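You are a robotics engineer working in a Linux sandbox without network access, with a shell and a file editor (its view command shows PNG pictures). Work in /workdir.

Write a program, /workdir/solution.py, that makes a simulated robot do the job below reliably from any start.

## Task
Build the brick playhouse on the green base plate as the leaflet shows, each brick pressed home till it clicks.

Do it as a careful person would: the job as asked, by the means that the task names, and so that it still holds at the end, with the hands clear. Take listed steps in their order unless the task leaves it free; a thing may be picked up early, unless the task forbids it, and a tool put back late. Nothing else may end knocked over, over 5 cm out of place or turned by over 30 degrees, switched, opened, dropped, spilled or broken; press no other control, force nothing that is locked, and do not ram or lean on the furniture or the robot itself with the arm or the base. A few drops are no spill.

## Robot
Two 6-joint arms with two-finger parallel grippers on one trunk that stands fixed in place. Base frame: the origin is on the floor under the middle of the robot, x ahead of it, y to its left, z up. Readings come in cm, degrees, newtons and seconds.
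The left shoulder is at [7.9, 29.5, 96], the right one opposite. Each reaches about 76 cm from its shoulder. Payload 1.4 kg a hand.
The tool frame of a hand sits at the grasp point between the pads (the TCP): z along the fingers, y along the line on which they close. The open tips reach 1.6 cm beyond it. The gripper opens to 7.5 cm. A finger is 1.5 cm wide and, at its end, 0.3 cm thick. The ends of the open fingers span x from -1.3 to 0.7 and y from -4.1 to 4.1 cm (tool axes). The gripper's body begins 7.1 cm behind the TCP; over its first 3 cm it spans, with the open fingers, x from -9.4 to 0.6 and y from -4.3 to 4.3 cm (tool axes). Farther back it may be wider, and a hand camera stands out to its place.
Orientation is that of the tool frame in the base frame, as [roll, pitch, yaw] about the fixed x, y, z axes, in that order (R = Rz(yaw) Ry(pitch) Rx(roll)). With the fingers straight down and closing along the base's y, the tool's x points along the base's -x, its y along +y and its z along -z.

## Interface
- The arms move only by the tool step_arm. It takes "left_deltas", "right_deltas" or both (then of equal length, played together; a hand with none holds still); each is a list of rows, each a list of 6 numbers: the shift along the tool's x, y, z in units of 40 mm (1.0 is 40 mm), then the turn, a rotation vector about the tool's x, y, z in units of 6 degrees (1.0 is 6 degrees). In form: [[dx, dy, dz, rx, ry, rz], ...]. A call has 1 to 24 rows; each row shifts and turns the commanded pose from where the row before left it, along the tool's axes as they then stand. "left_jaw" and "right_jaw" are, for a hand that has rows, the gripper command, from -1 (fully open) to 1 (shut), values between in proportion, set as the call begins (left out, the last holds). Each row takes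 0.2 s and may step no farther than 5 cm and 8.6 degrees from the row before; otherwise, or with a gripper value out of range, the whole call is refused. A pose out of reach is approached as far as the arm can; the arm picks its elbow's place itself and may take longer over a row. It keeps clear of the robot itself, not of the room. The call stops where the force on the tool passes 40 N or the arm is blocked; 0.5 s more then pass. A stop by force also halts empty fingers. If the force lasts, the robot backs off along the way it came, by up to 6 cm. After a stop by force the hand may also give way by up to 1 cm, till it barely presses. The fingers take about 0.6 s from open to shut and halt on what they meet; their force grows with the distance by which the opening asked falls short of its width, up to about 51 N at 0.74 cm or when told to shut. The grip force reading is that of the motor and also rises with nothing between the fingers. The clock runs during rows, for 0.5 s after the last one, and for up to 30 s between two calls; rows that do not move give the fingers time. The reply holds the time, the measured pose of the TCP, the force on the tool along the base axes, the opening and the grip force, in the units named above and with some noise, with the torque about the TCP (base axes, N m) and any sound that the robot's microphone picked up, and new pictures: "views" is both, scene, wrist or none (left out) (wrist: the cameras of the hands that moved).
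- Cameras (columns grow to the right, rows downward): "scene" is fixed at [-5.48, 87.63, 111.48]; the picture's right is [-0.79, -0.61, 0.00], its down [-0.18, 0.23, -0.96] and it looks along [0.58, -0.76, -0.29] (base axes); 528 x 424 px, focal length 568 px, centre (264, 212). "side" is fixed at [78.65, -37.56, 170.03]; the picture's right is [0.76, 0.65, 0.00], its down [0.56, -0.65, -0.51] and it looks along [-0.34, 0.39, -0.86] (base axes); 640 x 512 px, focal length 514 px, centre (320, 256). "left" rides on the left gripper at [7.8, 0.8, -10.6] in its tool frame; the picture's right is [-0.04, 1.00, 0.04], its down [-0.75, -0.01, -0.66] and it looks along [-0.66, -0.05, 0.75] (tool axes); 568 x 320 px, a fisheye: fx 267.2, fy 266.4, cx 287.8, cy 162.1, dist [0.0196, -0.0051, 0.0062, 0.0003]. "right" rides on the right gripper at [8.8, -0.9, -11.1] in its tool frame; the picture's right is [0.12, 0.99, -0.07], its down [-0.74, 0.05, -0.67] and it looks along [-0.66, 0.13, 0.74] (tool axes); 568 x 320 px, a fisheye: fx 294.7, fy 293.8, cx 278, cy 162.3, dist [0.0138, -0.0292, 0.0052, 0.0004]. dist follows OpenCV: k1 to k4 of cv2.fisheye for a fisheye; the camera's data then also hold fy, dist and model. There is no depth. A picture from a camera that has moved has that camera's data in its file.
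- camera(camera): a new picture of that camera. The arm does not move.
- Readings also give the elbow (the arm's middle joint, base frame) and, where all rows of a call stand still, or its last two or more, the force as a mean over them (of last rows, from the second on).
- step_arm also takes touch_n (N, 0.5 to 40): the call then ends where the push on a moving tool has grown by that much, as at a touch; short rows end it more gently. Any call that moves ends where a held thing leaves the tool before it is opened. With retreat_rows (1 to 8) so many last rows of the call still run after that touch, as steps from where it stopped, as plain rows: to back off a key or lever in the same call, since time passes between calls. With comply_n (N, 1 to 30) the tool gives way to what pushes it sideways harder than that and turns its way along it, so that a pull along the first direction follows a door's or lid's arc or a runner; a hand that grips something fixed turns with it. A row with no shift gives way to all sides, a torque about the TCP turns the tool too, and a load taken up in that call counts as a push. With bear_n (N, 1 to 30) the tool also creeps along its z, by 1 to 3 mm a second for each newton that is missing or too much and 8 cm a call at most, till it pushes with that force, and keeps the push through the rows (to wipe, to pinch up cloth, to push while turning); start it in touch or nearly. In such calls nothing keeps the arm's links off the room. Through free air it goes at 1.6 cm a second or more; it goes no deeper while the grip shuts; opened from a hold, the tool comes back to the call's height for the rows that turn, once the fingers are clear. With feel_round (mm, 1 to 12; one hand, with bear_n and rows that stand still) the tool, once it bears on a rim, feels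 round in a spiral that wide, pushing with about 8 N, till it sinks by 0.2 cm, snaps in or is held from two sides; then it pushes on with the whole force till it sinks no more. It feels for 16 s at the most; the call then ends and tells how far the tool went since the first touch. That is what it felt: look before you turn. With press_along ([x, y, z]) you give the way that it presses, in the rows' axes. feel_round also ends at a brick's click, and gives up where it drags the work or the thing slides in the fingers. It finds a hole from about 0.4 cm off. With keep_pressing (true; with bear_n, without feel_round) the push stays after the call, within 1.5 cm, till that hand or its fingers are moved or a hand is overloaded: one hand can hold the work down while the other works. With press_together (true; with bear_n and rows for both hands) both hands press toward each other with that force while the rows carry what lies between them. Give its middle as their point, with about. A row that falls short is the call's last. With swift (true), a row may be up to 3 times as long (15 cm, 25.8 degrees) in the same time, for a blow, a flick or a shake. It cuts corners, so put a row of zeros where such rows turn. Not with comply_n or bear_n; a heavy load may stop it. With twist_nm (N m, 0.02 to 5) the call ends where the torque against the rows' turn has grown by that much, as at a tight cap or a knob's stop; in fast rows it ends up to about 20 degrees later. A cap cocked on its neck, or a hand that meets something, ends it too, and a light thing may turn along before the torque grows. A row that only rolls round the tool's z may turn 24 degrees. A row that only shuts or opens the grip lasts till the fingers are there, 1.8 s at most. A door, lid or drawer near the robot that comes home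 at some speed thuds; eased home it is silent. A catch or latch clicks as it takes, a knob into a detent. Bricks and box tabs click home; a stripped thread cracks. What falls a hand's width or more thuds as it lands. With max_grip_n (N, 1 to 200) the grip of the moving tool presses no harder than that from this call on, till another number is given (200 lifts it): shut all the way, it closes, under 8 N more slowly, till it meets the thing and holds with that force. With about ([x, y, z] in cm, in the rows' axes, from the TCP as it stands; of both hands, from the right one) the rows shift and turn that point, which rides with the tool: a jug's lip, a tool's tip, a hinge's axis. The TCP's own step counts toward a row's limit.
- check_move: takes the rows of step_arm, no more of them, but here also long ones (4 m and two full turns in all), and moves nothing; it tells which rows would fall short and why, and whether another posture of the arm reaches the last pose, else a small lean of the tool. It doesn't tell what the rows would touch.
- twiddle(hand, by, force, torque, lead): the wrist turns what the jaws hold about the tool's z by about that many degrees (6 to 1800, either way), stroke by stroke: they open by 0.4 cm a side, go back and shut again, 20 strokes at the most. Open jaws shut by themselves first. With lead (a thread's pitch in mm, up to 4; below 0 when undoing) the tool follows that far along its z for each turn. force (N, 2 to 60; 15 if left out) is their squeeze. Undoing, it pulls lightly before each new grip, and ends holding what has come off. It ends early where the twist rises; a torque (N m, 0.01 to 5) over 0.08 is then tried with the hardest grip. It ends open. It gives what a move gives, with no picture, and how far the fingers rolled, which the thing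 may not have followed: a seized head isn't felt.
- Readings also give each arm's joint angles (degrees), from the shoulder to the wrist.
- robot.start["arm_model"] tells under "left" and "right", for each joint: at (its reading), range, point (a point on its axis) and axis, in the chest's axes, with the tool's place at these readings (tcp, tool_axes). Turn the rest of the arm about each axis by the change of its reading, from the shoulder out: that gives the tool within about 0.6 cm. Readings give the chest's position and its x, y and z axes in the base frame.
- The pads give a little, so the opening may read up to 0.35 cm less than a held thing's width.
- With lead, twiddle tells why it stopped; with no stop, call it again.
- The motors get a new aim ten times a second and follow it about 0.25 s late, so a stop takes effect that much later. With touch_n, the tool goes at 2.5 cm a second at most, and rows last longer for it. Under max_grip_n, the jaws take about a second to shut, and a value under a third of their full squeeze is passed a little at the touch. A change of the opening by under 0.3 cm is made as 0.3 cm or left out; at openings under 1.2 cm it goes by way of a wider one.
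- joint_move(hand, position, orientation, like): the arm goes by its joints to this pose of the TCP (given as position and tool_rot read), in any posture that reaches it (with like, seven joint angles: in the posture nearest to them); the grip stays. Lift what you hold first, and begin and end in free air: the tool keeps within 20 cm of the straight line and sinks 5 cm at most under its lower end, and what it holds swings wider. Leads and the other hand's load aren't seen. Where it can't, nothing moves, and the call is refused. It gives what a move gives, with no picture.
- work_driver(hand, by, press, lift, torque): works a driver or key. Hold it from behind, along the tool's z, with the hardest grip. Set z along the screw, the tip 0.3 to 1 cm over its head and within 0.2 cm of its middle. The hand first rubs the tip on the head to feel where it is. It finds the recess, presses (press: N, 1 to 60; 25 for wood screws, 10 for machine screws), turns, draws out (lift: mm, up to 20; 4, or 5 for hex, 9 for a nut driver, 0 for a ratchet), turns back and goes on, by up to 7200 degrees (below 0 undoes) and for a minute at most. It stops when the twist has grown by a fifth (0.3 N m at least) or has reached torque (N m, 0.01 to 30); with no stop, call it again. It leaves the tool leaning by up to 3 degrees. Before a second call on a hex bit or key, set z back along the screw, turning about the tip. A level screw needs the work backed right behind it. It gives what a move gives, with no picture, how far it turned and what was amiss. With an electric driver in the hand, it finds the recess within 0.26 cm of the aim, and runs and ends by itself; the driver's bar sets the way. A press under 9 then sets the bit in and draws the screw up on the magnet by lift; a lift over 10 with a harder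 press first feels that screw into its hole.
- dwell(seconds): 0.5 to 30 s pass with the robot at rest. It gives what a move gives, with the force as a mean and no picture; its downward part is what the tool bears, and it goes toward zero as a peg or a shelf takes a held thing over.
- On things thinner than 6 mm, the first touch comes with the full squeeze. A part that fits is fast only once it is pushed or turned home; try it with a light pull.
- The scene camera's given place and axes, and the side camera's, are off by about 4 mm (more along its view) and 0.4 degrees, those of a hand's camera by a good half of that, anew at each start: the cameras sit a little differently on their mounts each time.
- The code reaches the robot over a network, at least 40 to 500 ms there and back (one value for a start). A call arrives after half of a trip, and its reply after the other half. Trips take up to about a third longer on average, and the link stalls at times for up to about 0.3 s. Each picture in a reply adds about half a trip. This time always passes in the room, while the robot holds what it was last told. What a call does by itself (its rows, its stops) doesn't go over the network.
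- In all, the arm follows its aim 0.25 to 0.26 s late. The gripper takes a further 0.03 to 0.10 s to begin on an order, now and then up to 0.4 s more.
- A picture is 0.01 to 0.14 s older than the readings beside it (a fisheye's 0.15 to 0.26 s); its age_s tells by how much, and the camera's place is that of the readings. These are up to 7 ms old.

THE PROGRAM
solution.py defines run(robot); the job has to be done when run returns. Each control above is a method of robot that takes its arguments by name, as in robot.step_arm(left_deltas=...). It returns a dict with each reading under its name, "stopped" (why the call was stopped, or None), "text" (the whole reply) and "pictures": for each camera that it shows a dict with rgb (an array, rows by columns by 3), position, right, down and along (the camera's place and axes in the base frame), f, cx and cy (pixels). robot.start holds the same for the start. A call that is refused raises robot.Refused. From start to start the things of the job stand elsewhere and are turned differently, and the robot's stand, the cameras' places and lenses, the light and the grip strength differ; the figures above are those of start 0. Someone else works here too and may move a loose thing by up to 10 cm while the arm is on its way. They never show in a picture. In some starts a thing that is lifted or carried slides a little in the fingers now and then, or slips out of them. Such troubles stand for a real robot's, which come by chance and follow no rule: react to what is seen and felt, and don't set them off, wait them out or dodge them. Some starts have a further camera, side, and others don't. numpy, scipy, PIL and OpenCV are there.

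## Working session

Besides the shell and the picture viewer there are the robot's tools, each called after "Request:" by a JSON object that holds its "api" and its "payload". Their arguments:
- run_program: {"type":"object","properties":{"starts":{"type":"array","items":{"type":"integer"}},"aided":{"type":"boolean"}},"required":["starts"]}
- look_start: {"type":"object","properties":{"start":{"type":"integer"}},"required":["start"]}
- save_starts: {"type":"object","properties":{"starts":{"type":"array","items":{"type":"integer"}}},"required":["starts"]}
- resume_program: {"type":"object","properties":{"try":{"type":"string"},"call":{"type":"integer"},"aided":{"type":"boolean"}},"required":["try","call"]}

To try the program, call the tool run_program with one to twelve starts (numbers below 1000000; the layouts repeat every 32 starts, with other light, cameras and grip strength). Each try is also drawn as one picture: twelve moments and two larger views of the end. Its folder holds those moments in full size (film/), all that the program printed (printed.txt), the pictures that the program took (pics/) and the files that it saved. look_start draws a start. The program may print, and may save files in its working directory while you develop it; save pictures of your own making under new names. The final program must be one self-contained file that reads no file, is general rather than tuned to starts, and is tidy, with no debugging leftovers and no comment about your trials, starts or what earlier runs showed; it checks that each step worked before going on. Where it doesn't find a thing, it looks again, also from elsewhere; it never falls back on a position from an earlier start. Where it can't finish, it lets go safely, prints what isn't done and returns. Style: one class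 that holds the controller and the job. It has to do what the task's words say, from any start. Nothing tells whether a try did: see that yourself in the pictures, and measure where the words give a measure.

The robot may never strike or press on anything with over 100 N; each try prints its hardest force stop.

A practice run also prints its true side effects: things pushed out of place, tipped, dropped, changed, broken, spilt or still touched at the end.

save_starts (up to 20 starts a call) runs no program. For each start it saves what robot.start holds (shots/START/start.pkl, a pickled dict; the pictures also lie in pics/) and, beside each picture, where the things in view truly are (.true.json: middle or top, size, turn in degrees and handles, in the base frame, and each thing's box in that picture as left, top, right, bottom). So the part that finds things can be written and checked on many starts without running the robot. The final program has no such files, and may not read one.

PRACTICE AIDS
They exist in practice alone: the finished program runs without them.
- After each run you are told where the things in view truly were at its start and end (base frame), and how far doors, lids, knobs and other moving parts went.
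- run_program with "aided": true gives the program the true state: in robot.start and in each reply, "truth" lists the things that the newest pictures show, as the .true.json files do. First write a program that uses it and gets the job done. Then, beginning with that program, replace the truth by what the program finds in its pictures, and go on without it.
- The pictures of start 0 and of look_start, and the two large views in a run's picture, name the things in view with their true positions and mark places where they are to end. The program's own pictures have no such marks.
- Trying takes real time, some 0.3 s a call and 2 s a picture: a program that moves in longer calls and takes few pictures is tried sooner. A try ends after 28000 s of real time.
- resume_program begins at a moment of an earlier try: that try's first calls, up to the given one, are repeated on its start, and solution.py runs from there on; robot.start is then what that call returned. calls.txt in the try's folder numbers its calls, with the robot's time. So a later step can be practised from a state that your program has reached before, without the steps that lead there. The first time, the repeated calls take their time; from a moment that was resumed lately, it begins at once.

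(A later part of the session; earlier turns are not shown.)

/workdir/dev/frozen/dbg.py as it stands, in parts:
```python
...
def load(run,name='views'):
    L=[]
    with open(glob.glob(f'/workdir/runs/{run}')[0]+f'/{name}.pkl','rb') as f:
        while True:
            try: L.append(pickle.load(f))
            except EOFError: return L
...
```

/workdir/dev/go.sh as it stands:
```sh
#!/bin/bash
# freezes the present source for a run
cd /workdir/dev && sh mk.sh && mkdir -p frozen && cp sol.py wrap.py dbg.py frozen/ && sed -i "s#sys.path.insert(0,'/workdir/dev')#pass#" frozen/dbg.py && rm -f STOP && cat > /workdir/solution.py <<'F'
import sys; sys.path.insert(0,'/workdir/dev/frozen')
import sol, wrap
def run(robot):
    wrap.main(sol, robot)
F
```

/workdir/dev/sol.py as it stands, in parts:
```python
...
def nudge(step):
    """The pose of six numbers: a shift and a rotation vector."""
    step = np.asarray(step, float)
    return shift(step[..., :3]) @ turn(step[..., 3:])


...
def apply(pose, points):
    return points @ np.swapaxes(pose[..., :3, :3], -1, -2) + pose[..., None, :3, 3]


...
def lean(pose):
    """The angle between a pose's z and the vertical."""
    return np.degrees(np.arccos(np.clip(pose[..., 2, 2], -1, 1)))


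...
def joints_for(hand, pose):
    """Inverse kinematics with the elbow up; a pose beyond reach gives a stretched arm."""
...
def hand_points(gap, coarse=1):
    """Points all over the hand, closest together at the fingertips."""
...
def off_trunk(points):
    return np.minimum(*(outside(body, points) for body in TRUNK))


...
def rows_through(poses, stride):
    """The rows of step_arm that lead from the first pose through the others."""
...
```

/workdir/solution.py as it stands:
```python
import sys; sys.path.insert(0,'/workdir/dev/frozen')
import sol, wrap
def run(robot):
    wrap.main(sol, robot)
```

View /workdir/v/a.png

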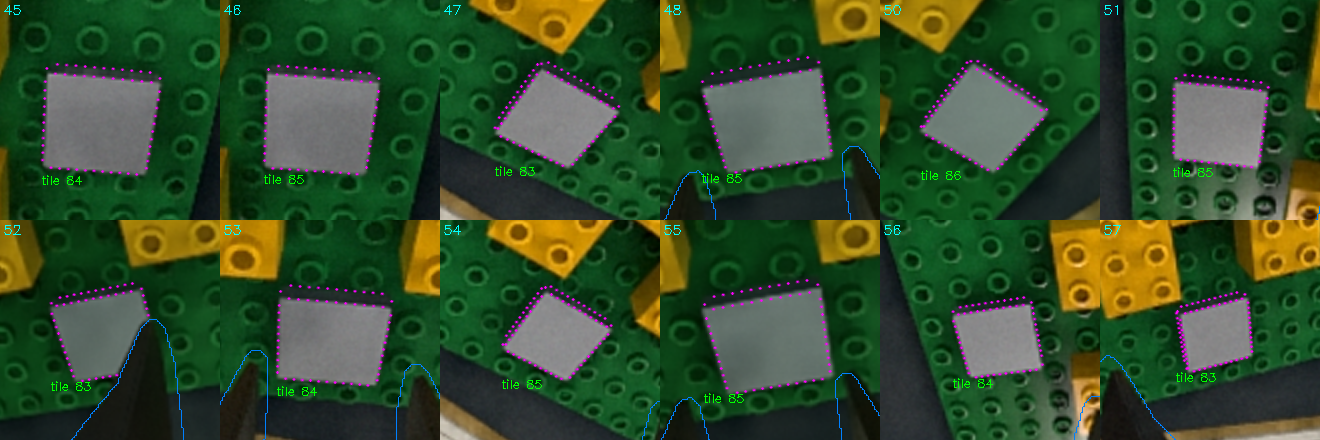

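```bash
cd /workdir && sh dev/go.sh
```

```text
(no output)
```

Request:
{"api": "run_program", "payload": {"starts": [227,239,248,249,250,259,271,280,281,228,231,237], "aided": true}}

```text
start 227: the program ran to its end; ended at 1479 s after 689 calls; force stops 2, the hardest at 40 N; side effects: none; picture: runs/031_start227/film.png
truly, at the start (base frame, cm): green base plate middle [44.7, -2.7, 74.4], turned -179.0 degrees; yellow two-by-three brick middle [21.0, 21.5, 74.7], turned 163.0 degrees; yellow two-by-three brick middle [37.5, 19.3, 75.1], turned 32.0 degrees; yellow one-by-two brick middle [36.5, 37.7, 74.2], turned -21.0 degrees; grey two-by-two building tile middle [44.1, -33.8, 74.2], turned 125.0 degrees; blue one-by-two brick middle [36.1, 28.3, 75.1], turned 62.0 degrees; blue one-by-two brick middle [28.5, -4.3, 75.1], turned 95.0 degrees; yellow one-by-six brick middle [21.1, -44.2, 75.1], turned -133.0 degrees; red round brick middle [27.8, 2.4, 75.1], turned -170.0 degrees; yellow one-by-six brick middle [30.3, -26.2, 75.1], turned 72.0 degrees; white one-by-two window frame middle [21.7, 31.8, 75.1], turned 96.0 degrees; white one-by-two window frame middle [22.6, -22.4, 76.0], turned -36.0 degrees; white three-by-six building plate middle [24.9, -14.3, 74.4], turned 27.0 degrees; yellow two-by-three brick middle [32.3, -59.6, 74.2], turned -52.0 degrees; orange two-by-three sloped brick middle [43.6, -25.2, 75.1], turned -35.0 degrees; orange two-by-three sloped brick middle [18.1, -35.9, 74.6], turned 86.0 degrees
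truly, at the end (base frame, cm): green base plate middle [43.3, -2.5, 74.4], turned -179.0 degrees; yellow two-by-three brick middle [41.7, -0.1, 82.1], turned 91.0 degrees; yellow two-by-three brick middle [44.9, -0.1, 75.7], turned 91.0 degrees; yellow one-by-two brick middle [41.7, 1.5, 75.7], turned -179.0 degrees; grey two-by-two building tile middle [41.8, -5.7, 74.9], turned -179.0 degrees; blue one-by-two brick middle [45.0, -6.4, 75.7], turned -179.0 degrees; blue one-by-two brick middle [38.6, -6.6, 75.7], turned 1.0 degrees; yellow one-by-six brick middle [41.7, 1.5, 79.5], turned -179.0 degrees; red round brick middle [49.8, -5.5, 75.7], turned -179.0 degrees; yellow one-by-six brick middle [41.7, 1.5, 77.6], turned 1.0 degrees; white one-by-two window frame middle [44.9, -1.7, 78.6], turned 1.0 degrees; white one-by-two window frame middle [38.5, -1.8, 78.6], turned 1.0 degrees; white three-by-six building plate middle [41.7, -0.1, 80.8], turned 1.0 degrees; yellow two-by-three brick middle [38.5, -0.2, 75.7], turned 91.0 degrees; orange two-by-three sloped brick middle [44.9, -0.1, 82.1], turned 1.0 degrees; orange two-by-three sloped brick middle [43.3, -0.1, 84.0], turned 1.0 degrees
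built 18

start 239: the program ran to its end; ended at 1205 s after 550 calls; force stops 0; side effects: none; picture: runs/031_start239/film.png
truly, at the start (base frame, cm): green base plate middle [46.2, -1.3, 75.0], turned -13.0 degrees; yellow two-by-three brick middle [52.9, 33.2, 75.3], turned 148.0 degrees; yellow two-by-three brick middle [35.1, 18.3, 75.6], turned 152.0 degrees; yellow one-by-two brick middle [39.5, -12.8, 75.6], turned 44.0 degrees; grey two-by-two building tile middle [56.8, -42.4, 74.8], turned -20.0 degrees; blue one-by-two brick middle [42.9, 31.2, 75.6], turned 17.0 degrees; blue one-by-two brick middle [49.1, 25.4, 75.6], turned -137.0 degrees; yellow one-by-six brick middle [33.7, -46.6, 75.6], turned 9.0 degrees; red round brick middle [55.3, -24.6, 75.6], turned 170.0 degrees; yellow one-by-six brick middle [38.0, -29.6, 75.6], turned -172.0 degrees; white one-by-two window frame middle [31.5, 24.4, 75.7], turned -32.0 degrees; white one-by-two window frame middle [58.2, -5.3, 76.6], turned 128.0 degrees; white three-by-six building plate middle [33.7, 7.7, 75.0], turned -69.0 degrees; yellow two-by-three brick middle [44.7, 18.5, 75.6], turned 113.0 degrees; orange two-by-three sloped brick middle [31.7, -26.3, 75.5], turned -84.0 degrees; orange two-by-three sloped brick middle [32.5, -38.7, 75.6], turned 27.0 degrees
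truly, at the end (base frame, cm): green base plate middle [45.4, -1.0, 75.0], turned -13.0 degrees; yellow two-by-three brick middle [47.5, 1.0, 76.3], turned 77.0 degrees; yellow two-by-three brick middle [44.4, 1.8, 82.7], turned 77.0 degrees; yellow one-by-two brick middle [44.7, 3.3, 76.3], turned 167.0 degrees; grey two-by-two building tile middle [43.2, -3.7, 75.4], turned 77.0 degrees; blue one-by-two brick middle [46.1, -5.2, 76.3], turned -13.0 degrees; blue one-by-two brick middle [39.9, -3.8, 76.3], turned 167.0 degrees; yellow one-by-six brick middle [44.7, 3.3, 80.1], turned -13.0 degrees; red round brick middle [51.0, -5.5, 76.3], turned 77.0 degrees; yellow one-by-six brick middle [44.7, 3.3, 78.2], turned 167.0 degrees; white one-by-two window frame middle [40.9, 0.9, 79.2], turned 167.0 degrees; white one-by-two window frame middle [47.2, -0.5, 79.2], turned 167.0 degrees; white three-by-six building plate middle [44.4, 1.7, 81.4], turned 167.0 degrees; yellow two-by-three brick middle [41.3, 2.4, 76.3], turned 77.0 degrees; orange two-by-three sloped brick middle [41.3, 2.4, 82.7], turned 167.0 degrees; orange two-by-three sloped brick middle [42.8, 2.1, 84.6], turned 168.0 degrees
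built 18

start 248: the program ran to its end; ended at 1238 s after 568 calls; force stops 0; side effects: none; picture: runs/031_start248/film.png
truly, at the start (base frame, cm): green base plate middle [42.6, 5.8, 75.1], turned -84.0 degrees; yellow two-by-three brick middle [26.6, 48.1, 74.9], turned -103.0 degrees; yellow two-by-three brick middle [46.6, 47.8, 75.4], turned -116.0 degrees; yellow one-by-two brick middle [37.0, 50.2, 74.9], turned -118.0 degrees; grey two-by-two building tile middle [23.1, -18.4, 74.0], turned 35.0 degrees; blue one-by-two brick middle [39.9, 39.2, 75.8], turned 165.0 degrees; blue one-by-two brick middle [41.9, 26.2, 75.8], turned -174.0 degrees; yellow one-by-six brick middle [43.7, -31.6, 75.8], turned 151.0 degrees; red round brick middle [43.1, -19.3, 75.8], turned 169.0 degrees; yellow one-by-six brick middle [32.9, -12.3, 75.8], turned -95.0 degrees; white one-by-two window frame middle [28.7, 35.4, 76.7], turned -145.0 degrees; white one-by-two window frame middle [24.9, 30.3, 75.8], turned 72.0 degrees; white three-by-six building plate middle [27.5, 8.9, 75.1], turned 69.0 degrees; yellow two-by-three brick middle [23.2, -29.2, 75.3], turned 81.0 degrees; orange two-by-three sloped brick middle [23.4, -12.5, 75.4], turned 108.0 degrees; orange two-by-three sloped brick middle [32.6, -27.3, 75.8], turned -33.0 degrees
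truly, at the end (base frame, cm): green base plate middle [43.0, 5.4, 75.1], turned -81.0 degrees; yellow two-by-three brick middle [41.4, 0.3, 76.4], turned -171.0 degrees; yellow two-by-three brick middle [40.4, 6.6, 76.4], turned -171.0 degrees; yellow one-by-two brick middle [39.3, 3.2, 76.4], turned 99.0 degrees; grey two-by-two building tile middle [46.5, 4.3, 75.6], turned -81.0 degrees; blue one-by-two brick middle [47.7, 1.2, 76.4], turned 99.0 degrees; blue one-by-two brick middle [46.8, 7.6, 76.4], turned 99.0 degrees; yellow one-by-six brick middle [39.3, 3.2, 80.3], turned -81.0 degrees; red round brick middle [45.2, 12.2, 76.4], turned 99.0 degrees; yellow one-by-six brick middle [39.3, 3.2, 78.3], turned -81.0 degrees; white one-by-two window frame middle [43.0, 0.5, 79.3], turned -81.0 degrees; white one-by-two window frame middle [42.0, 6.9, 79.3], turned 99.0 degrees; white three-by-six building plate middle [40.9, 3.5, 81.5], turned -81.0 degrees; yellow two-by-three brick middle [40.9, 3.5, 82.8], turned 9.0 degrees; orange two-by-three sloped brick middle [41.2, 1.9, 84.7], turned -81.0 degrees; orange two-by-three sloped brick middle [40.4, 6.6, 82.8], turned 99.0 degrees
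built 18

start 249: the program ran to its end; ended at 1294 s after 576 calls; force stops 0; side effects: none; picture: runs/031_start249/film.png
truly, at the start (base frame, cm): green base plate middle [45.7, 1.4, 75.3], turned 98.0 degrees; yellow two-by-three brick middle [27.8, 31.0, 75.9], turned -75.0 degrees; yellow two-by-three brick middle [41.1, 12.9, 75.9], turned 83.0 degrees; yellow one-by-two brick middle [26.3, -7.0, 75.9], turned -91.0 degrees; grey two-by-two building tile middle [37.6, -22.6, 75.1], turned -139.0 degrees; blue one-by-two brick middle [27.3, 45.5, 75.0], turned -27.0 degrees; blue one-by-two brick middle [34.4, 37.1, 75.9], turned -132.0 degrees; yellow one-by-six brick middle [31.8, -28.0, 75.9], turned -75.0 degrees; red round brick middle [29.0, -1.4, 75.9], turned 140.0 degrees; yellow one-by-six brick middle [25.4, -22.1, 75.9], turned 21.0 degrees; white one-by-two window frame middle [35.9, 25.0, 76.9], turned -165.0 degrees; white one-by-two window frame middle [33.2, 11.7, 76.9], turned 54.0 degrees; white three-by-six building plate middle [21.2, 7.4, 74.4], turned -96.0 degrees; yellow two-by-three brick middle [25.6, -45.9, 75.5], turned 27.0 degrees; orange two-by-three sloped brick middle [46.2, -17.3, 75.9], turned 167.0 degrees; orange two-by-three sloped brick middle [40.3, -38.6, 75.9], turned -2.0 degrees
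truly, at the end (base frame, cm): green base plate middle [45.1, 1.0, 75.3], turned 98.0 degrees; yellow two-by-three brick middle [42.5, 2.3, 76.6], turned -172.0 degrees; yellow two-by-three brick middle [42.9, -0.9, 83.0], turned 8.0 degrees; grey two-by-two building tile middle [48.5, -0.1, 75.7], turned -172.0 degrees; blue one-by-two brick middle [49.7, -3.2, 76.6], turned 98.0 degrees; blue one-by-two brick middle [48.8, 3.2, 76.6], turned 98.0 degrees; yellow one-by-six brick middle [41.3, -1.1, 78.5], turned 98.0 degrees; red round brick middle [47.4, 7.8, 76.6], turned 98.0 degrees; yellow one-by-six brick middle [41.3, -1.1, 80.4], turned 98.0 degrees; white one-by-two window frame middle [44.1, 2.5, 79.5], turned -82.0 degrees; white one-by-two window frame middle [44.9, -3.8, 79.5], turned 98.0 degrees; white three-by-six building plate middle [42.9, -0.9, 81.7], turned -82.0 degrees; yellow two-by-three brick middle [43.4, -4.0, 76.6], turned 8.0 degrees; orange two-by-three sloped brick middle [43.1, -2.5, 84.9], turned -82.0 degrees; orange two-by-three sloped brick middle [43.3, -4.0, 83.0], turned -82.0 degrees; orange two-by-three sloped brick middle [42.5, 2.3, 83.0], turned 98.0 degrees
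built 18

start 250: the program ran to its end; ended at 1163 s after 510 calls; force stops 0; side effects: none; picture: runs/031_start250/film.png
truly, at the start (base frame, cm): green base plate middle [40.7, -0.2, 75.2], turned -98.0 degrees; yellow two-by-three brick middle [41.5, -16.5, 75.8], turned -51.0 degrees; yellow two-by-three brick middle [26.6, 33.6, 75.8], turned -92.0 degrees; yellow one-by-two brick middle [36.2, 49.4, 74.9], turned -43.0 degrees; grey two-by-two building tile middle [46.3, -21.0, 75.0], turned 54.0 degrees; blue one-by-two brick middle [38.8, 38.7, 75.8], turned -125.0 degrees; blue one-by-two brick middle [28.6, 20.3, 75.8], turned 110.0 degrees; yellow one-by-six brick middle [22.6, -23.1, 75.8], turned -38.0 degrees; red round brick middle [45.6, -26.9, 75.8], turned 147.0 degrees; yellow one-by-six brick middle [20.5, -13.2, 74.9], turned -102.0 degrees; white one-by-two window frame middle [30.7, 28.6, 76.8], turned 107.0 degrees; white one-by-two window frame middle [21.3, 14.1, 75.9], turned -58.0 degrees; white three-by-six building plate middle [34.7, 21.2, 75.2], turned -102.0 degrees; yellow two-by-three brick middle [28.0, -34.6, 75.8], turned -93.0 degrees; orange two-by-three sloped brick middle [44.6, 32.7, 75.8], turned -132.0 degrees; orange two-by-three sloped brick middle [18.4, -31.0, 75.4], turned 139.0 degrees
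truly, at the end (base frame, cm): green base plate middle [40.6, 0.0, 75.2], turned -99.0 degrees; yellow two-by-three brick middle [38.4, 1.9, 76.4], turned -9.0 degrees; yellow two-by-three brick middle [37.5, -4.4, 76.4], turned 171.0 degrees; yellow one-by-two brick middle [36.4, -1.0, 76.4], turned -99.0 degrees; grey two-by-two building tile middle [43.5, -2.1, 75.6], turned -9.0 degrees; blue one-by-two brick middle [43.8, -5.4, 76.5], turned 81.0 degrees; blue one-by-two brick middle [44.8, 1.0, 76.5], turned 81.0 degrees; yellow one-by-six brick middle [36.4, -1.0, 78.4], turned 81.0 degrees; red round brick middle [44.7, 5.8, 76.4], turned 171.0 degrees; yellow one-by-six brick middle [36.4, -1.0, 80.3], turned 81.0 degrees; white one-by-two window frame middle [39.1, -4.6, 79.3], turned 81.0 degrees; white one-by-two window frame middle [40.0, 1.7, 79.3], turned -99.0 degrees; white three-by-six building plate middle [38.0, -1.2, 81.6], turned -99.0 degrees; yellow two-by-three brick middle [38.0, -1.2, 82.9], turned 171.0 degrees; orange two-by-three sloped brick middle [37.7, -2.8, 84.8], turned -99.0 degrees; orange two-by-three sloped brick middle [18.3, -31.0, 75.4], turned 139.0 degrees
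built 16

start 259: the program ran to its end; ended at 1361 s after 601 calls; force stops 0; side effects: none; picture: runs/031_start259/film.png
truly, at the start (base frame, cm): green base plate middle [44.7, -2.7, 74.4], turned -179.0 degrees; yellow two-by-three brick middle [21.0, 21.5, 74.7], turned 163.0 degrees; yellow two-by-three brick middle [37.5, 19.3, 75.1], turned 32.0 degrees; yellow one-by-two brick middle [36.5, 37.7, 74.2], turned -21.0 degrees; grey two-by-two building tile middle [44.1, -33.8, 74.2], turned 125.0 degrees; blue one-by-two brick middle [36.1, 28.3, 75.1], turned 62.0 degrees; blue one-by-two brick middle [28.5, -4.3, 75.1], turned 95.0 degrees; yellow one-by-six brick middle [21.1, -44.2, 75.1], turned -133.0 degrees; red round brick middle [27.8, 2.4, 75.1], turned -170.0 degrees; yellow one-by-six brick middle [30.3, -26.2, 75.1], turned 72.0 degrees; white one-by-two window frame middle [21.7, 31.8, 75.1], turned 96.0 degrees; white one-by-two window frame middle [22.6, -22.4, 76.0], turned -36.0 degrees; white three-by-six building plate middle [24.9, -14.3, 74.4], turned 27.0 degrees; yellow two-by-three brick middle [32.3, -59.6, 74.2], turned -52.0 degrees; orange two-by-three sloped brick middle [43.6, -25.2, 75.1], turned -35.0 degrees; orange two-by-three sloped brick middle [18.1, -35.9, 74.6], turned 86.0 degrees
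truly, at the end (base frame, cm): green base plate middle [47.3, -5.1, 74.4], turned 178.0 degrees; yellow two-by-three brick middle [45.8, -2.7, 82.1], turned -93.0 degrees; yellow two-by-three brick middle [49.0, -2.8, 75.7], turned 88.0 degrees; yellow one-by-two brick middle [45.9, -1.1, 75.7], turned 178.0 degrees; grey two-by-two building tile middle [45.6, -8.2, 74.9], turned 178.0 degrees; blue one-by-two brick middle [48.8, -9.2, 75.7], turned 177.0 degrees; blue one-by-two brick middle [42.4, -8.9, 75.7], turned -3.0 degrees; yellow one-by-six brick middle [45.9, -1.1, 79.6], turned 178.0 degrees; red round brick middle [53.6, -8.6, 75.7], turned 178.0 degrees; yellow one-by-six brick middle [45.9, -1.1, 77.6], turned -2.0 degrees; white one-by-two window frame middle [49.0, -4.4, 78.6], turned 178.0 degrees; white one-by-two window frame middle [42.6, -4.1, 78.6], turned -2.0 degrees; white three-by-six building plate middle [45.8, -2.7, 80.8], turned -2.0 degrees; yellow two-by-three brick middle [42.7, -2.5, 75.7], turned 88.0 degrees; orange two-by-three sloped brick middle [49.0, -2.8, 82.1], turned -3.0 degrees; orange two-by-three sloped brick middle [17.7, -36.0, 74.2], turned 86.0 degrees
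built 16

start 271: the program ran to its end; ended at 1203 s after 541 calls; force stops 0; side effects: none; picture: runs/031_start271/film.png
truly, at the start (base frame, cm): green base plate middle [46.2, -1.3, 75.0], turned -13.0 degrees; yellow two-by-three brick middle [52.9, 33.2, 75.3], turned 148.0 degrees; yellow two-by-three brick middle [35.1, 18.3, 75.6], turned 152.0 degrees; yellow one-by-two brick middle [39.5, -12.8, 75.6], turned 44.0 degrees; grey two-by-two building tile middle [56.8, -42.4, 74.8], turned -20.0 degrees; blue one-by-two brick middle [42.9, 31.2, 75.6], turned 17.0 degrees; blue one-by-two brick middle [49.1, 25.4, 75.6], turned -137.0 degrees; yellow one-by-six brick middle [33.7, -46.6, 75.6], turned 9.0 degrees; red round brick middle [55.3, -24.6, 75.6], turned 170.0 degrees; yellow one-by-six brick middle [38.0, -29.6, 75.6], turned -172.0 degrees; white one-by-two window frame middle [31.5, 24.4, 75.7], turned -32.0 degrees; white one-by-two window frame middle [58.2, -5.3, 76.6], turned 128.0 degrees; white three-by-six building plate middle [33.7, 7.7, 75.0], turned -69.0 degrees; yellow two-by-three brick middle [44.7, 18.5, 75.6], turned 113.0 degrees; orange two-by-three sloped brick middle [31.7, -26.3, 75.5], turned -84.0 degrees; orange two-by-three sloped brick middle [32.5, -38.7, 75.6], turned 27.0 degrees
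truly, at the end (base frame, cm): green base plate middle [44.2, -0.5, 75.0], turned -16.0 degrees; yellow two-by-three brick middle [46.4, 1.4, 76.3], turned 74.0 degrees; yellow two-by-three brick middle [43.3, 2.3, 82.7], turned 74.0 degrees; yellow one-by-two brick middle [43.7, 3.8, 76.3], turned 164.0 degrees; grey two-by-two building tile middle [41.7, -3.1, 75.4], turned 74.0 degrees; blue one-by-two brick middle [44.6, -4.8, 76.3], turned -16.0 degrees; blue one-by-two brick middle [38.4, -3.0, 76.3], turned 164.0 degrees; yellow one-by-six brick middle [43.7, 3.8, 80.1], turned -16.0 degrees; red round brick middle [49.4, -5.3, 76.3], turned 74.0 degrees; yellow one-by-six brick middle [43.7, 3.8, 78.2], turned 164.0 degrees; white one-by-two window frame middle [39.8, 1.6, 79.2], turned 164.0 degrees; white one-by-two window frame middle [45.9, -0.1, 79.1], turned 164.0 degrees; white three-by-six building plate middle [43.3, 2.3, 81.4], turned 164.0 degrees; yellow two-by-three brick middle [40.2, 3.2, 76.3], turned 74.0 degrees; orange two-by-three sloped brick middle [41.8, 2.7, 84.6], turned 164.0 degrees; orange two-by-three sloped brick middle [46.4, 1.4, 82.7], turned -16.0 degrees
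built 18

start 280: the program ran to its end; ended at 1216 s after 605 calls; force stops 0; side effects: none; picture: runs/031_start280/film.png
truly, at the start (base frame, cm): green base plate middle [42.6, 5.8, 75.1], turned -84.0 degrees; yellow two-by-three brick middle [26.6, 48.1, 74.9], turned -103.0 degrees; yellow two-by-three brick middle [46.6, 47.8, 75.4], turned -116.0 degrees; yellow one-by-two brick middle [37.0, 50.2, 74.9], turned -118.0 degrees; grey two-by-two building tile middle [23.1, -18.4, 74.0], turned 36.0 degrees; blue one-by-two brick middle [39.9, 39.2, 75.8], turned 165.0 degrees; blue one-by-two brick middle [41.9, 26.2, 75.8], turned -174.0 degrees; yellow one-by-six brick middle [43.7, -31.6, 75.8], turned 151.0 degrees; red round brick middle [43.1, -19.3, 75.8], turned 169.0 degrees; yellow one-by-six brick middle [32.9, -12.3, 75.8], turned -95.0 degrees; white one-by-two window frame middle [28.7, 35.4, 76.7], turned -145.0 degrees; white one-by-two window frame middle [24.9, 30.3, 75.8], turned 72.0 degrees; white three-by-six building plate middle [27.5, 8.9, 75.1], turned 69.0 degrees; yellow two-by-three brick middle [23.2, -29.2, 75.3], turned 81.0 degrees; orange two-by-three sloped brick middle [23.4, -12.5, 75.4], turned 108.0 degrees; orange two-by-three sloped brick middle [32.7, -27.3, 75.8], turned -33.0 degrees
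truly, at the end (base frame, cm): green base plate middle [42.6, 5.8, 75.1], turned -84.0 degrees; yellow two-by-three brick middle [40.7, 0.8, 76.4], turned -174.0 degrees; yellow two-by-three brick middle [40.0, 7.2, 76.4], turned -174.0 degrees; yellow one-by-two brick middle [38.8, 3.8, 76.4], turned 96.0 degrees; grey two-by-two building tile middle [46.0, 4.6, 75.6], turned -84.0 degrees; blue one-by-two brick middle [47.1, 1.5, 76.4], turned 96.0 degrees; blue one-by-two brick middle [46.4, 7.9, 76.4], turned 96.0 degrees; yellow one-by-six brick middle [38.8, 3.8, 80.3], turned -84.0 degrees; red round brick middle [45.1, 12.5, 76.4], turned -84.0 degrees; yellow one-by-six brick middle [38.8, 3.8, 78.3], turned -84.0 degrees; white one-by-two window frame middle [42.3, 1.0, 79.3], turned -84.0 degrees; white one-by-two window frame middle [41.6, 7.4, 79.3], turned 96.0 degrees; white three-by-six building plate middle [40.4, 4.0, 81.5], turned 96.0 degrees; yellow two-by-three brick middle [40.4, 4.0, 82.8], turned 6.0 degrees; orange two-by-three sloped brick middle [40.6, 2.4, 84.7], turned -84.0 degrees; orange two-by-three sloped brick middle [40.1, 7.2, 82.8], turned 96.0 degrees
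built 18

start 281: the program ran to its end; ended at 1271 s after 545 calls; force stops 0; side effects: none; picture: runs/031_start281/film.png
truly, at the start (base frame, cm): green base plate middle [45.7, 1.4, 75.3], turned 98.0 degrees; yellow two-by-three brick middle [27.8, 31.0, 75.9], turned -75.0 degrees; yellow two-by-three brick middle [41.1, 12.9, 75.9], turned 83.0 degrees; yellow one-by-two brick middle [26.3, -7.0, 75.9], turned -91.0 degrees; grey two-by-two building tile middle [37.6, -22.6, 75.1], turned -139.0 degrees; blue one-by-two brick middle [27.3, 45.5, 75.0], turned -27.0 degrees; blue one-by-two brick middle [34.4, 37.1, 75.9], turned -132.0 degrees; yellow one-by-six brick middle [31.8, -28.0, 75.9], turned -75.0 degrees; red round brick middle [29.0, -1.4, 75.9], turned 140.0 degrees; yellow one-by-six brick middle [25.4, -22.1, 75.9], turned 21.0 degrees; white one-by-two window frame middle [35.9, 25.0, 76.9], turned -165.0 degrees; white one-by-two window frame middle [33.2, 11.7, 76.9], turned 54.0 degrees; white three-by-six building plate middle [21.2, 7.4, 74.4], turned -96.0 degrees; yellow two-by-three brick middle [25.6, -45.9, 75.5], turned 27.0 degrees; orange two-by-three sloped brick middle [46.2, -17.3, 75.9], turned 167.0 degrees; orange two-by-three sloped brick middle [40.3, -38.6, 75.9], turned -2.0 degrees
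truly, at the end (base frame, cm): green base plate middle [46.3, -0.2, 75.3], turned 95.0 degrees; yellow two-by-three brick middle [43.8, 1.2, 76.6], turned -175.0 degrees; yellow two-by-three brick middle [44.1, -2.0, 83.0], turned 5.0 degrees; yellow one-by-two brick middle [42.5, -2.2, 76.6], turned -85.0 degrees; grey two-by-two building tile middle [49.7, -1.5, 75.7], turned -175.0 degrees; blue one-by-two brick middle [50.2, 1.8, 76.6], turned -85.0 degrees; blue one-by-two brick middle [50.8, -4.6, 76.6], turned -84.0 degrees; yellow one-by-six brick middle [42.5, -2.2, 78.5], turned 95.0 degrees; red round brick middle [48.9, 6.5, 76.6], turned 95.0 degrees; yellow one-by-six brick middle [42.5, -2.2, 80.4], turned -85.0 degrees; white one-by-two window frame middle [45.4, 1.3, 79.4], turned -85.0 degrees; white one-by-two window frame middle [46.0, -5.1, 79.4], turned 95.0 degrees; white three-by-six building plate middle [44.1, -2.0, 81.7], turned -85.0 degrees; yellow two-by-three brick middle [44.4, -5.2, 76.6], turned 5.0 degrees; orange two-by-three sloped brick middle [44.2, -3.6, 84.9], turned -85.0 degrees; orange two-by-three sloped brick middle [44.4, -5.2, 83.0], turned -85.0 degrees
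built 18

start 228: the program ran to its end; ended at 1217 s after 618 calls; force stops 0; side effects: none; picture: runs/031_start228/film.png
truly, at the start (base frame, cm): green base plate middle [54.9, 12.8, 75.7], turned 95.0 degrees; yellow two-by-three brick middle [40.5, -23.9, 76.3], turned 53.0 degrees; yellow two-by-three brick middle [41.9, 48.5, 76.3], turned -62.0 degrees; yellow one-by-two brick middle [45.0, 53.2, 76.3], turned -147.0 degrees; grey two-by-two building tile middle [58.8, -14.8, 75.4], turned -103.0 degrees; blue one-by-two brick middle [47.8, 61.6, 75.4], turned 56.0 degrees; blue one-by-two brick middle [32.5, 33.5, 75.8], turned 5.0 degrees; yellow one-by-six brick middle [46.1, -12.5, 76.3], turned -178.0 degrees; red round brick middle [56.8, -32.9, 75.4], turned -107.0 degrees; yellow one-by-six brick middle [34.9, -2.8, 76.3], turned -128.0 degrees; white one-by-two window frame middle [35.0, 41.9, 77.3], turned 61.0 degrees; white one-by-two window frame middle [32.3, 14.1, 76.7], turned 5.0 degrees; white three-by-six building plate middle [43.6, 33.5, 75.7], turned 79.0 degrees; yellow two-by-three brick middle [54.3, -23.4, 76.3], turned -62.0 degrees; orange two-by-three sloped brick middle [40.6, -3.6, 76.3], turned -85.0 degrees; orange two-by-three sloped brick middle [52.3, 51.7, 76.3], turned 44.0 degrees
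truly, at the end (base frame, cm): green base plate middle [46.7, 10.3, 75.7], turned 71.0 degrees; yellow two-by-three brick middle [44.9, 12.5, 76.9], turned 161.0 degrees; yellow two-by-three brick middle [42.8, 6.5, 76.9], turned 161.0 degrees; yellow one-by-two brick middle [42.4, 10.0, 76.9], turned -109.0 degrees; grey two-by-two building tile middle [49.2, 7.7, 76.1], turned -19.0 degrees; blue one-by-two brick middle [51.0, 10.5, 76.9], turned 71.0 degrees; blue one-by-two brick middle [48.9, 4.4, 76.9], turned 72.0 degrees; yellow one-by-six brick middle [42.4, 10.0, 80.8], turned 71.0 degrees; red round brick middle [51.7, 15.3, 76.9], turned -19.0 degrees; yellow one-by-six brick middle [42.4, 10.0, 78.9], turned 71.0 degrees; white one-by-two window frame middle [44.4, 6.0, 79.8], turned 71.0 degrees; white one-by-two window frame middle [46.4, 12.0, 79.8], turned 71.0 degrees; white three-by-six building plate middle [43.9, 9.5, 82.1], turned 71.0 degrees; yellow two-by-three brick middle [43.9, 9.5, 83.3], turned 161.0 degrees; orange two-by-three sloped brick middle [44.4, 11.0, 85.3], turned 71.0 degrees; orange two-by-three sloped brick middle [43.4, 8.0, 85.3], turned -109.0 degrees
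built 18

start 231: the program ran to its end; ended at 1727 s after 864 calls; force stops 0; side effects: none; picture: runs/031_start231/film.png
truly, at the start (base frame, cm): green base plate middle [56.6, -9.4, 76.3], turned -136.0 degrees; yellow two-by-three brick middle [36.6, 16.3, 76.9], turned -166.0 degrees; yellow two-by-three brick middle [45.6, 19.1, 76.9], turned -71.0 degrees; yellow one-by-two brick middle [48.5, 25.7, 76.9], turned -13.0 degrees; grey two-by-two building tile middle [66.5, -31.4, 76.1], turned 169.0 degrees; blue one-by-two brick middle [44.9, 29.5, 76.9], turned 37.0 degrees; blue one-by-two brick middle [45.5, -1.3, 76.9], turned -60.0 degrees; yellow one-by-six brick middle [45.7, -47.2, 76.9], turned -132.0 degrees; red round brick middle [61.2, -40.4, 76.9], turned 87.0 degrees; yellow one-by-six brick middle [59.5, -26.0, 76.9], turned 119.0 degrees; white one-by-two window frame middle [54.9, 26.3, 77.9], turned 114.0 degrees; white one-by-two window frame middle [41.8, -14.6, 77.9], turned -146.0 degrees; white three-by-six building plate middle [45.7, 7.1, 76.3], turned -176.0 degrees; yellow two-by-three brick middle [40.9, -29.8, 76.9], turned 163.0 degrees; orange two-by-three sloped brick middle [56.2, -48.7, 76.9], turned 17.0 degrees; orange two-by-three sloped brick middle [42.5, -40.5, 76.9], turned -59.0 degrees
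truly, at the end (base frame, cm): green base plate middle [46.3, -4.4, 76.3], turned -66.0 degrees; yellow two-by-three brick middle [44.7, -6.9, 84.0], turned 24.0 degrees; yellow two-by-three brick middle [43.5, -3.9, 77.6], turned -156.0 degrees; yellow one-by-two brick middle [43.3, -7.5, 77.6], turned -66.0 degrees; grey two-by-two building tile middle [49.9, -4.6, 76.7], turned 24.0 degrees; blue one-by-two brick middle [49.3, -1.3, 77.6], turned -66.0 degrees; blue one-by-two brick middle [51.9, -7.2, 77.6], turned 114.0 degrees; yellow one-by-six brick middle [43.3, -7.5, 79.5], turned -66.0 degrees; red round brick middle [46.6, 2.7, 77.6], turned 114.0 degrees; yellow one-by-six brick middle [43.3, -7.5, 81.4], turned 114.0 degrees; white one-by-two window frame middle [47.5, -9.1, 80.4], turned -66.0 degrees; white one-by-two window frame middle [44.9, -3.3, 80.4], turned -66.0 degrees; white three-by-six building plate middle [44.7, -6.9, 82.7], turned -66.0 degrees; yellow two-by-three brick middle [46.1, -9.8, 77.6], turned 24.0 degrees; orange two-by-three sloped brick middle [43.4, -4.0, 84.0], turned 114.0 degrees; orange two-by-three sloped brick middle [46.0, -9.8, 84.0], turned -66.0 degrees
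built 15

start 237: the program ran to its end; ended at 1370 s after 649 calls; force stops 0; side effects: none; picture: runs/031_start237/film.png
truly, at the start (base frame, cm): green base plate middle [44.6, -18.0, 76.1], turned -1.0 degrees; yellow two-by-three brick middle [58.7, -23.1, 76.7], turned 68.0 degrees; yellow two-by-three brick middle [52.6, 15.6, 76.7], turned -150.0 degrees; yellow one-by-two brick middle [48.2, 33.7, 75.8], turned 145.0 degrees; grey two-by-two building tile middle [39.5, -37.8, 75.9], turned 30.0 degrees; blue one-by-two brick middle [37.4, 24.8, 76.7], turned -159.0 degrees; blue one-by-two brick middle [31.4, -11.1, 76.7], turned 134.0 degrees; yellow one-by-six brick middle [50.6, -49.9, 76.7], turned -141.0 degrees; red round brick middle [38.6, -46.5, 76.7], turned 155.0 degrees; yellow one-by-six brick middle [33.5, -29.4, 76.7], turned 89.0 degrees; white one-by-two window frame middle [36.6, 19.0, 77.7], turned -54.0 degrees; white one-by-two window frame middle [49.5, 1.0, 77.7], turned 168.0 degrees; white three-by-six building plate middle [38.4, 4.4, 76.1], turned -65.0 degrees; yellow two-by-three brick middle [43.8, 14.8, 76.7], turned 45.0 degrees; orange two-by-three sloped brick middle [57.7, -30.5, 76.7], turned 77.0 degrees; orange two-by-three sloped brick middle [26.6, -46.0, 76.4], turned -159.0 degrees
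truly, at the end (base frame, cm): green base plate middle [38.2, -9.8, 76.1], turned 78.0 degrees; yellow two-by-three brick middle [35.6, -10.9, 83.8], turned 168.0 degrees; yellow two-by-three brick middle [34.9, -14.0, 77.4], turned 168.0 degrees; yellow one-by-two brick middle [34.0, -10.6, 77.3], turned 78.0 degrees; grey two-by-two building tile middle [41.0, -12.0, 76.5], turned 78.0 degrees; blue one-by-two brick middle [42.5, -9.1, 77.3], turned 78.0 degrees; blue one-by-two brick middle [41.2, -15.3, 77.4], turned -102.0 degrees; yellow one-by-six brick middle [34.0, -10.6, 81.2], turned 78.0 degrees; red round brick middle [42.7, -4.2, 77.4], turned 168.0 degrees; yellow one-by-six brick middle [34.0, -10.6, 79.3], turned 78.0 degrees; white one-by-two window frame middle [37.8, -8.1, 80.2], turned 78.0 degrees; white one-by-two window frame middle [36.5, -14.4, 80.2], turned -102.0 degrees; white three-by-six building plate middle [35.6, -10.9, 82.5], turned -102.0 degrees; yellow two-by-three brick middle [36.2, -7.8, 77.3], turned -12.0 degrees; orange two-by-three sloped brick middle [34.9, -14.0, 83.8], turned -102.0 degrees; orange two-by-three sloped brick middle [35.2, -12.4, 85.7], turned -102.0 degrees
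built 18
```

```bash
cd /workdir; ./sm '031*'; for r in 250 259; do sed -n '/=== 16/,$p' runs/031_start$r/log.txt | cut -c1-200 | head -24; done
```

```text
## 031_start227 {}
0@2:##? <right arm was stopped: out of reach>  11@440:pDp....Ec#h1  12@486:pDp#.....EWch1
[689|202] END built 18 t 1478.9 cpu 112 MB 505
## 031_start228 {'grey tile': 2}

[618|165] END built 18 t 1217.0 cpu 81 MB 487
## 031_start231 {'white window': 1}
0@39:pDpDpDS  4@225:p...........Ech1  8@325:p?p..cE <yellow 1x6 brick is not where it was>  10@389:p.................E!ch2  15@554:pDpDpDpDpDpDpDpDpDpDpDpDpDpDpDpDpDpDpDpD? <orange slope (step 8), orange slope (step 8), dark grey 2x2 brick (step 9).>
[864|220] END built 15 t 1726.8 cpu 108 MB 422
## 031_start237 {}
9@324:pD##?pDp..cE!ch1 <left arm was stopped: stopped in row 15 (left hand): held thing left tool; >  10@392:pDpDp.....cE
[649|168] END built 18 t 1370.4 cpu 90 MB 497
## 031_start239 {}

[550|163] END built 18 t 1204.7 cpu 76 MB 497
## 031_start248 {'white 3x6 plate': 1, 'grey tile': 1, 'dark grey 2x2 brick': 1}
0@37:p.......cEW  2@82:p..........Ech1
[568|157] END built 18 t 1237.8 cpu 86 MB 494
## 031_start249 {}
3@126:p.............Ech1  4@165:pDp...........Ech1  5@228:p..........cE
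[576|186] END built 18 t 1293.9 cpu 101 MB 520
## 031_start250 {}
3@107:p.......EWch1  16@488:p###?##?p###?##?p###?##?p###?##?p###?##?? <right arm was stopped: stopped in row 1 (right hand): arm was blocked (arm |right arm was stopped: stopped in row 2 (right hand): arm was blocked (arm |right arm was stopped: out of reach|EXC KeyboardInterrupt()>
[510|142] END built 16 t 1163.3 cpu 78 MB 481
## 031_start259 {'yellow 1x6 brick': -1, 'yellow 1x2 brick': 1}
0@63:p?p..cE <yellow 1x2 brick is not where it was>  8@297:pDp?p..E <yellow 1x6 brick is not where it was>  16@594:p??????????? <there is no way to grip orange slope|there is no way to bring orange slope to its seat|EXC KeyboardInterrupt()>
[601|167] END built 16 t 1360.3 cpu 89 MB 536
## 031_start271 {}
5@161:p.................Ech1  15@442:p..........Ech1
[541|165] END built 18 t 1202.9 cpu 81 MB 466
## 031_start280 {'dark grey 2x2 brick': -1}
3@140:pDp......EWch1  7@275:p?p..cE <yellow 1x6 brick is not where it was>
[605|175] END built 18 t 1216.1 cpu 78 MB 480
## 031_start281 {}
8@271:p?p...Ech1 <there is no way to grip yellow 1x6 brick>
[545|165] END built 18 t 1270.8 cpu 99 MB 496
[488|137] === 16 orange slope t 1127.9 cpu 73 min 42.7
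[488|137] pick orange slope [ 18.16 -30.55  75.27] lean 9 sc 0.79
   !! stopped None ["right hand out of reach, approached as far as the arm can: row 9 (row 9: the arm would meet the robot's body; short by 0.7 cm and 1.0 degrees)"]
   !! stopped stopped in row 1 (right hand): the arm was blocked (arm near the robot's body); the commanded pose is now the measured one 
step 8: the right arm was stopped: stopped in row 1 (right hand): the arm was blocked (arm near the robot's body); the commanded pose is now the measured one; trying again
   !! stopped stopped in row 2 (right hand): the arm was blocked (arm near the robot's body); the commanded pose is now the measured one 
step 8: the right arm was stopped: stopped in row 2 (right hand): the arm was blocked (arm near the robot's body); the commanded pose is now the measured one; trying again
[494|138] pick orange slope [ 18.33 -30.26  76.06] lean 9 sc 0.80
   !! stopped None ["right hand out of reach, approached as far as the arm can: row 1 (row 1: the arm would meet the robot's body; short by 0.7 cm and 1.0 degrees)"]
   !! stopped None ["right hand out of reach, approached as far as the arm can: row 1 (row 1: the arm would meet the robot's body; short by 0.7 cm and 2.0 degrees)"]
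step 8: the right arm was stopped: out of reach; trying again
   !! stopped None ["right hand out of reach, approached as far as the arm can: row 1 (row 1: the arm would meet the robot's body; short by 1.0 cm and 0.0 degrees)"]
step 8: the right arm was stopped: out of reach; trying again
[498|139] pick orange slope [ 18.31 -30.3   76.06] lean 10 sc 0.79
   !! stopped None ["right hand out of reach, approached as far as the arm can: row 1 (row 1: the arm would meet the robot's body; short by 0.6 cm and 2.0 degrees)"]
   !! stopped None ["right hand out of reach, approached as far as the arm can: row 1 (row 1: the arm would meet the robot's body; short by 0.6 cm and 1.0 degrees)"]
step 8: the right arm was stopped: out of reach; trying again
   !! stopped None ["right hand out of reach, approached as far as the arm can: row 2 (row 2: the arm would meet the robot's body; short by 0.9 cm and 0.0 degrees)"]
step 8: the right arm was stopped: out of reach; trying again
[502|140] pick orange slope [ 18.3  -30.3   76.04] lean 10 sc 0.80
   !! stopped None ["right hand out of reach, approached as far as the arm can: row 1 (row 1: the arm would meet the robot's body; short by 1.1 cm and 1.0 degrees)"]
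   !! stopped None ["right hand out of reach, approached as far as the arm can: row 1 (row 1: the arm would meet the robot's body; short by 1.1 cm and 1.0 degrees)"]
step 8: the right arm was stopped: out of reach; trying again
   !! stopped stopped in row 1 (right hand): the arm was blocked (arm near the robot's body); the commanded pose is now the measured one 
[594|164] === 16 orange slope t 1337.2 cpu 84 min 46.4
[594|164] pick orange slope [ 17.76 -36.99  74.46] lean 10 sc 0.75
step 8: there is no way to grip the orange slope; trying again
step 8: there is no way to bring the orange slope to its seat; trying again
step 8: there is no way to bring the orange slope to its seat; trying again
step 8: there is no way to bring the orange slope to its seat; trying again
step 8: there is no way to bring the orange slope to its seat; trying again
step 8: there is no way to bring the orange slope to its seat; trying again
step 8: there is no way to bring the orange slope to its seat; trying again
step 8: there is no way to bring the orange slope to its seat; trying again
step 8: there is no way to bring the orange slope to its seat; trying again
step 8: there is no way to bring the orange slope to its seat; trying again
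EXC KeyboardInterrupt()
[601|167] END built 16 t 1360.3 cpu 89 MB 536
```

```bash
cd /workdir/dev && cat > tbody.py <<'EOF'
from dbg import *
import os
for r in sys.argv[1:]:
    C=load(r,'calls')
    for k,c in enumerate(C):
        m=re.search(r"row (\d+): the arm would meet the robot's body; short by ([\d.]+)",c['reply']['text'])
        if m:
            prev=[x for x in C[:k] if x['hand']==c['hand']][-1]['aim']
            rows=np.array(rows_through([prev,*c['aims']],c['k'].get('stride',4)))*(4,4,4,6,6,6); T=prev
            first=24*(c['n']-C[k-1]['n']-1)
            for row in rows[:first+int(m[1])]: T=T@nudge(row)
        elif 'body' in str(c['reply']['stopped']): T=c['reading']
        else: continue
        P=hand_points(4,2); o=off_trunk(apply(T,P))
        print(r[-3:],c['n'],m[2] if m else 'BLK',T[:3,3],'sl %d'%(180-lean(T)),'clear %.1f'%o.min(),P[o.argmin()],apply(T,P)[o.argmin()],joints_for(c['hand'],T).round(),'cam',apply(T,np.array([[8.5,0,-11.]]))[0],c['reply'][c['hand']+'_wrist_force'])
EOF
python tbody.py 031_start250 031_start227 | head -16; ./cl 031_start250 489 497 | cut -c1-140
```

```text
250 491 0.7 [ 18.99 -32.41  80.59] sl 39 clear -0.5 [ 0.6 -2.2  1.6] [ 16.5  -33.19  79.6 ] [-26.  35. 126.  57.  80.   8.] cam [ 18.75 -33.18  94.47] [2.4, -1.4, -2.2]
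250 493 BLK [ 19.21 -32.9   80.96] sl 37 clear -0.3 [ 0.6 -2.2  1.6] [ 16.74 -33.69  79.95] [-27.  33. 126.  58.  80.   7.] cam [ 18.77 -33.53  94.84] [-0.9, -0.6, 0.0]
250 494 BLK [ 19.17 -32.84  81.23] sl 37 clear -0.3 [ 0.6 -2.2  1.6] [ 16.7  -33.63  80.22] [-26.  33. 126.  58.  80.   7.] cam [ 18.73 -33.47  95.11] [1.0, 0.9, -0.1]
250 495 0.7 [ 19.11 -32.17  81.4 ] sl 39 clear -0.4 [ 0.6 -2.2  1.6] [ 16.63 -32.93  80.39] [-26.  33. 126.  59.  79.   8.] cam [ 18.8  -33.08  95.26] [0.1, 0.2, 0.4]
250 497 0.7 [ 19.05 -32.25  81.41] sl 39 clear -0.4 [ 0.6 -2.2  1.6] [ 16.58 -33.    80.38] [-26.  33. 126.  59.  79.   7.] cam [ 18.66 -33.29  95.27] [0.7, 0.2, -0.6]
250 498 1.0 [ 19.12 -32.9   82.23] sl 37 clear -0.4 [ 0.6 -2.2  1.6] [ 16.65 -33.69  81.21] [-27.  31. 126.  60.  80.   7.] cam [ 18.68 -33.53  96.11] [0.3, 0.7, 0.0]
250 499 0.6 [ 19.05 -32.25  81.41] sl 39 clear -0.4 [ 0.6 -2.2  1.6] [ 16.58 -33.    80.38] [-26.  33. 126.  59.  79.   7.] cam [ 18.66 -33.29  95.27] [-0.1, -0.7, -1.6]
250 501 0.6 [ 19.07 -32.23  81.38] sl 39 clear -0.4 [ 0.6 -2.2  1.6] [ 16.59 -32.98  80.36] [-26.  33. 126.  59.  79.   7.] cam [ 18.7  -33.2   95.24] [-0.4, 0.7, -1.2]
250 502 0.9 [ 19.06 -32.97  83.22] sl 37 clear -0.4 [ 0.6 -2.2  1.6] [ 16.59 -33.75  82.21] [-27.  29. 126.  62.  81.   7.] cam [ 18.62 -33.6   97.1 ] [-0.4, 0.6, -1.1]
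250 503 1.1 [ 19.07 -32.23  81.38] sl 39 clear -0.4 [ 0.6 -2.2  1.6] [ 16.59 -32.98  80.36] [-26.  33. 126.  59.  79.   7.] cam [ 18.7  -33.2   95.24] [-0.1, -0.2, -1.5]
250 505 1.1 [ 19.11 -32.16  81.34] sl 39 clear -0.4 [ 0.6 -2.2  1.6] [ 16.62 -32.92  80.34] [-26.  33. 126.  59.  79.   8.] cam [ 18.85 -33.02  95.21] [0.3, 0.3, -1.0]
250 506 0.9 [ 19.1  -32.92  83.24] sl 38 clear -0.4 [ 0.6 -2.2  1.6] [ 16.62 -33.71  82.22] [-27.  29. 125.  63.  81.   7.] cam [ 18.68 -33.57  97.12] [0.2, 0.0, 0.4]
250 507 1.1 [ 19.11 -32.16  81.34] sl 39 clear -0.4 [ 0.6 -2.2  1.6] [ 16.62 -32.92  80.34] [-26.  33. 126.  59.  79.   8.] cam [ 18.85 -33.02  95.21] [0.4, -0.8, -0.9]
250 509 1.1 [ 19.11 -32.17  81.34] sl 39 clear -0.4 [ 0.6 -2.2  1.6] [ 16.62 -32.93  80.33] [-26.  33. 126.  59.  79.   8.] cam [ 18.82 -33.1   95.2 ] [1.4, -0.1, -0.2]
250 510 1.0 [ 19.09 -32.91  83.22] sl 38 clear -0.4 [ 0.6 -2.2  1.6] [ 16.61 -33.7   82.2 ] [-27.  29. 125.  62.  81.   7.] cam [ 18.67 -33.56  97.1 ] [0.2, 0.0, -0.4]
227 60 0.7 [ 16.96 -29.02  90.45] sl 7 clear 3.0 [11.   3.  -9.5] [ 11.61 -37.98 101.01] [ 21. -21. 140.  69.  89. -49.] cam [ 15.47 -36.66 101.98] [0.9, -1.4, -0.6]
490 l 26 [ 24.8  50.  101.1] lag [-0.3 -0.1  0.1] sl 2 gap 7.47 F [1. 1. 0.] slack 2   
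491 r 9 [ 19.3 -32.9  81. ] lag [-0.3  0.5 -0.4] sl 39 gap 5.77 F [ 2. -1. -2.] slack 3 {'gap': np.float64(5.73)}  ["right hand out of reach
492 r 0 [ 19.2 -32.9  81. ] lag [0. 0. 0.] sl 37 gap 5.77 F [ 1. -1.  1.] slack 26   
493 r 2 [ 19.2 -32.9  81. ] lag [ 0.   0.8 -1.2] sl 39 gap 5.77 F [-1. -1.  0.] slack 25 {'gap': np.float64(5.81)}  stopped in row 1 (right 
494 r 1 [ 19.2 -32.8  81.2] lag [-0.1 -0.2  2.7] sl 37 gap 5.77 F [ 1.  1. -0.] slack 20   stopped in row 2 (right hand): the arm was blocke
495 r 2 [ 19.2 -32.8  81.2] lag [-0.1  0.7  0.2] sl 39 gap 5.77 F [0. 0. 0.] slack 25 {'gap': np.float64(5.81)}  ["right hand out of reach, 
496 r 0 [ 19.2 -32.8  81.2] lag [0. 0. 0.] sl 37 gap 5.77 F [-0.  0. -1.] slack 26   
497 r 2 [ 19.2 -32.8  81.2] lag [-0.   0.7 -1.4] sl 39 gap 5.77 F [ 1.  0. -1.] slack 25 {'gap': np.float64(5.94)}  ["right hand out of reac
```

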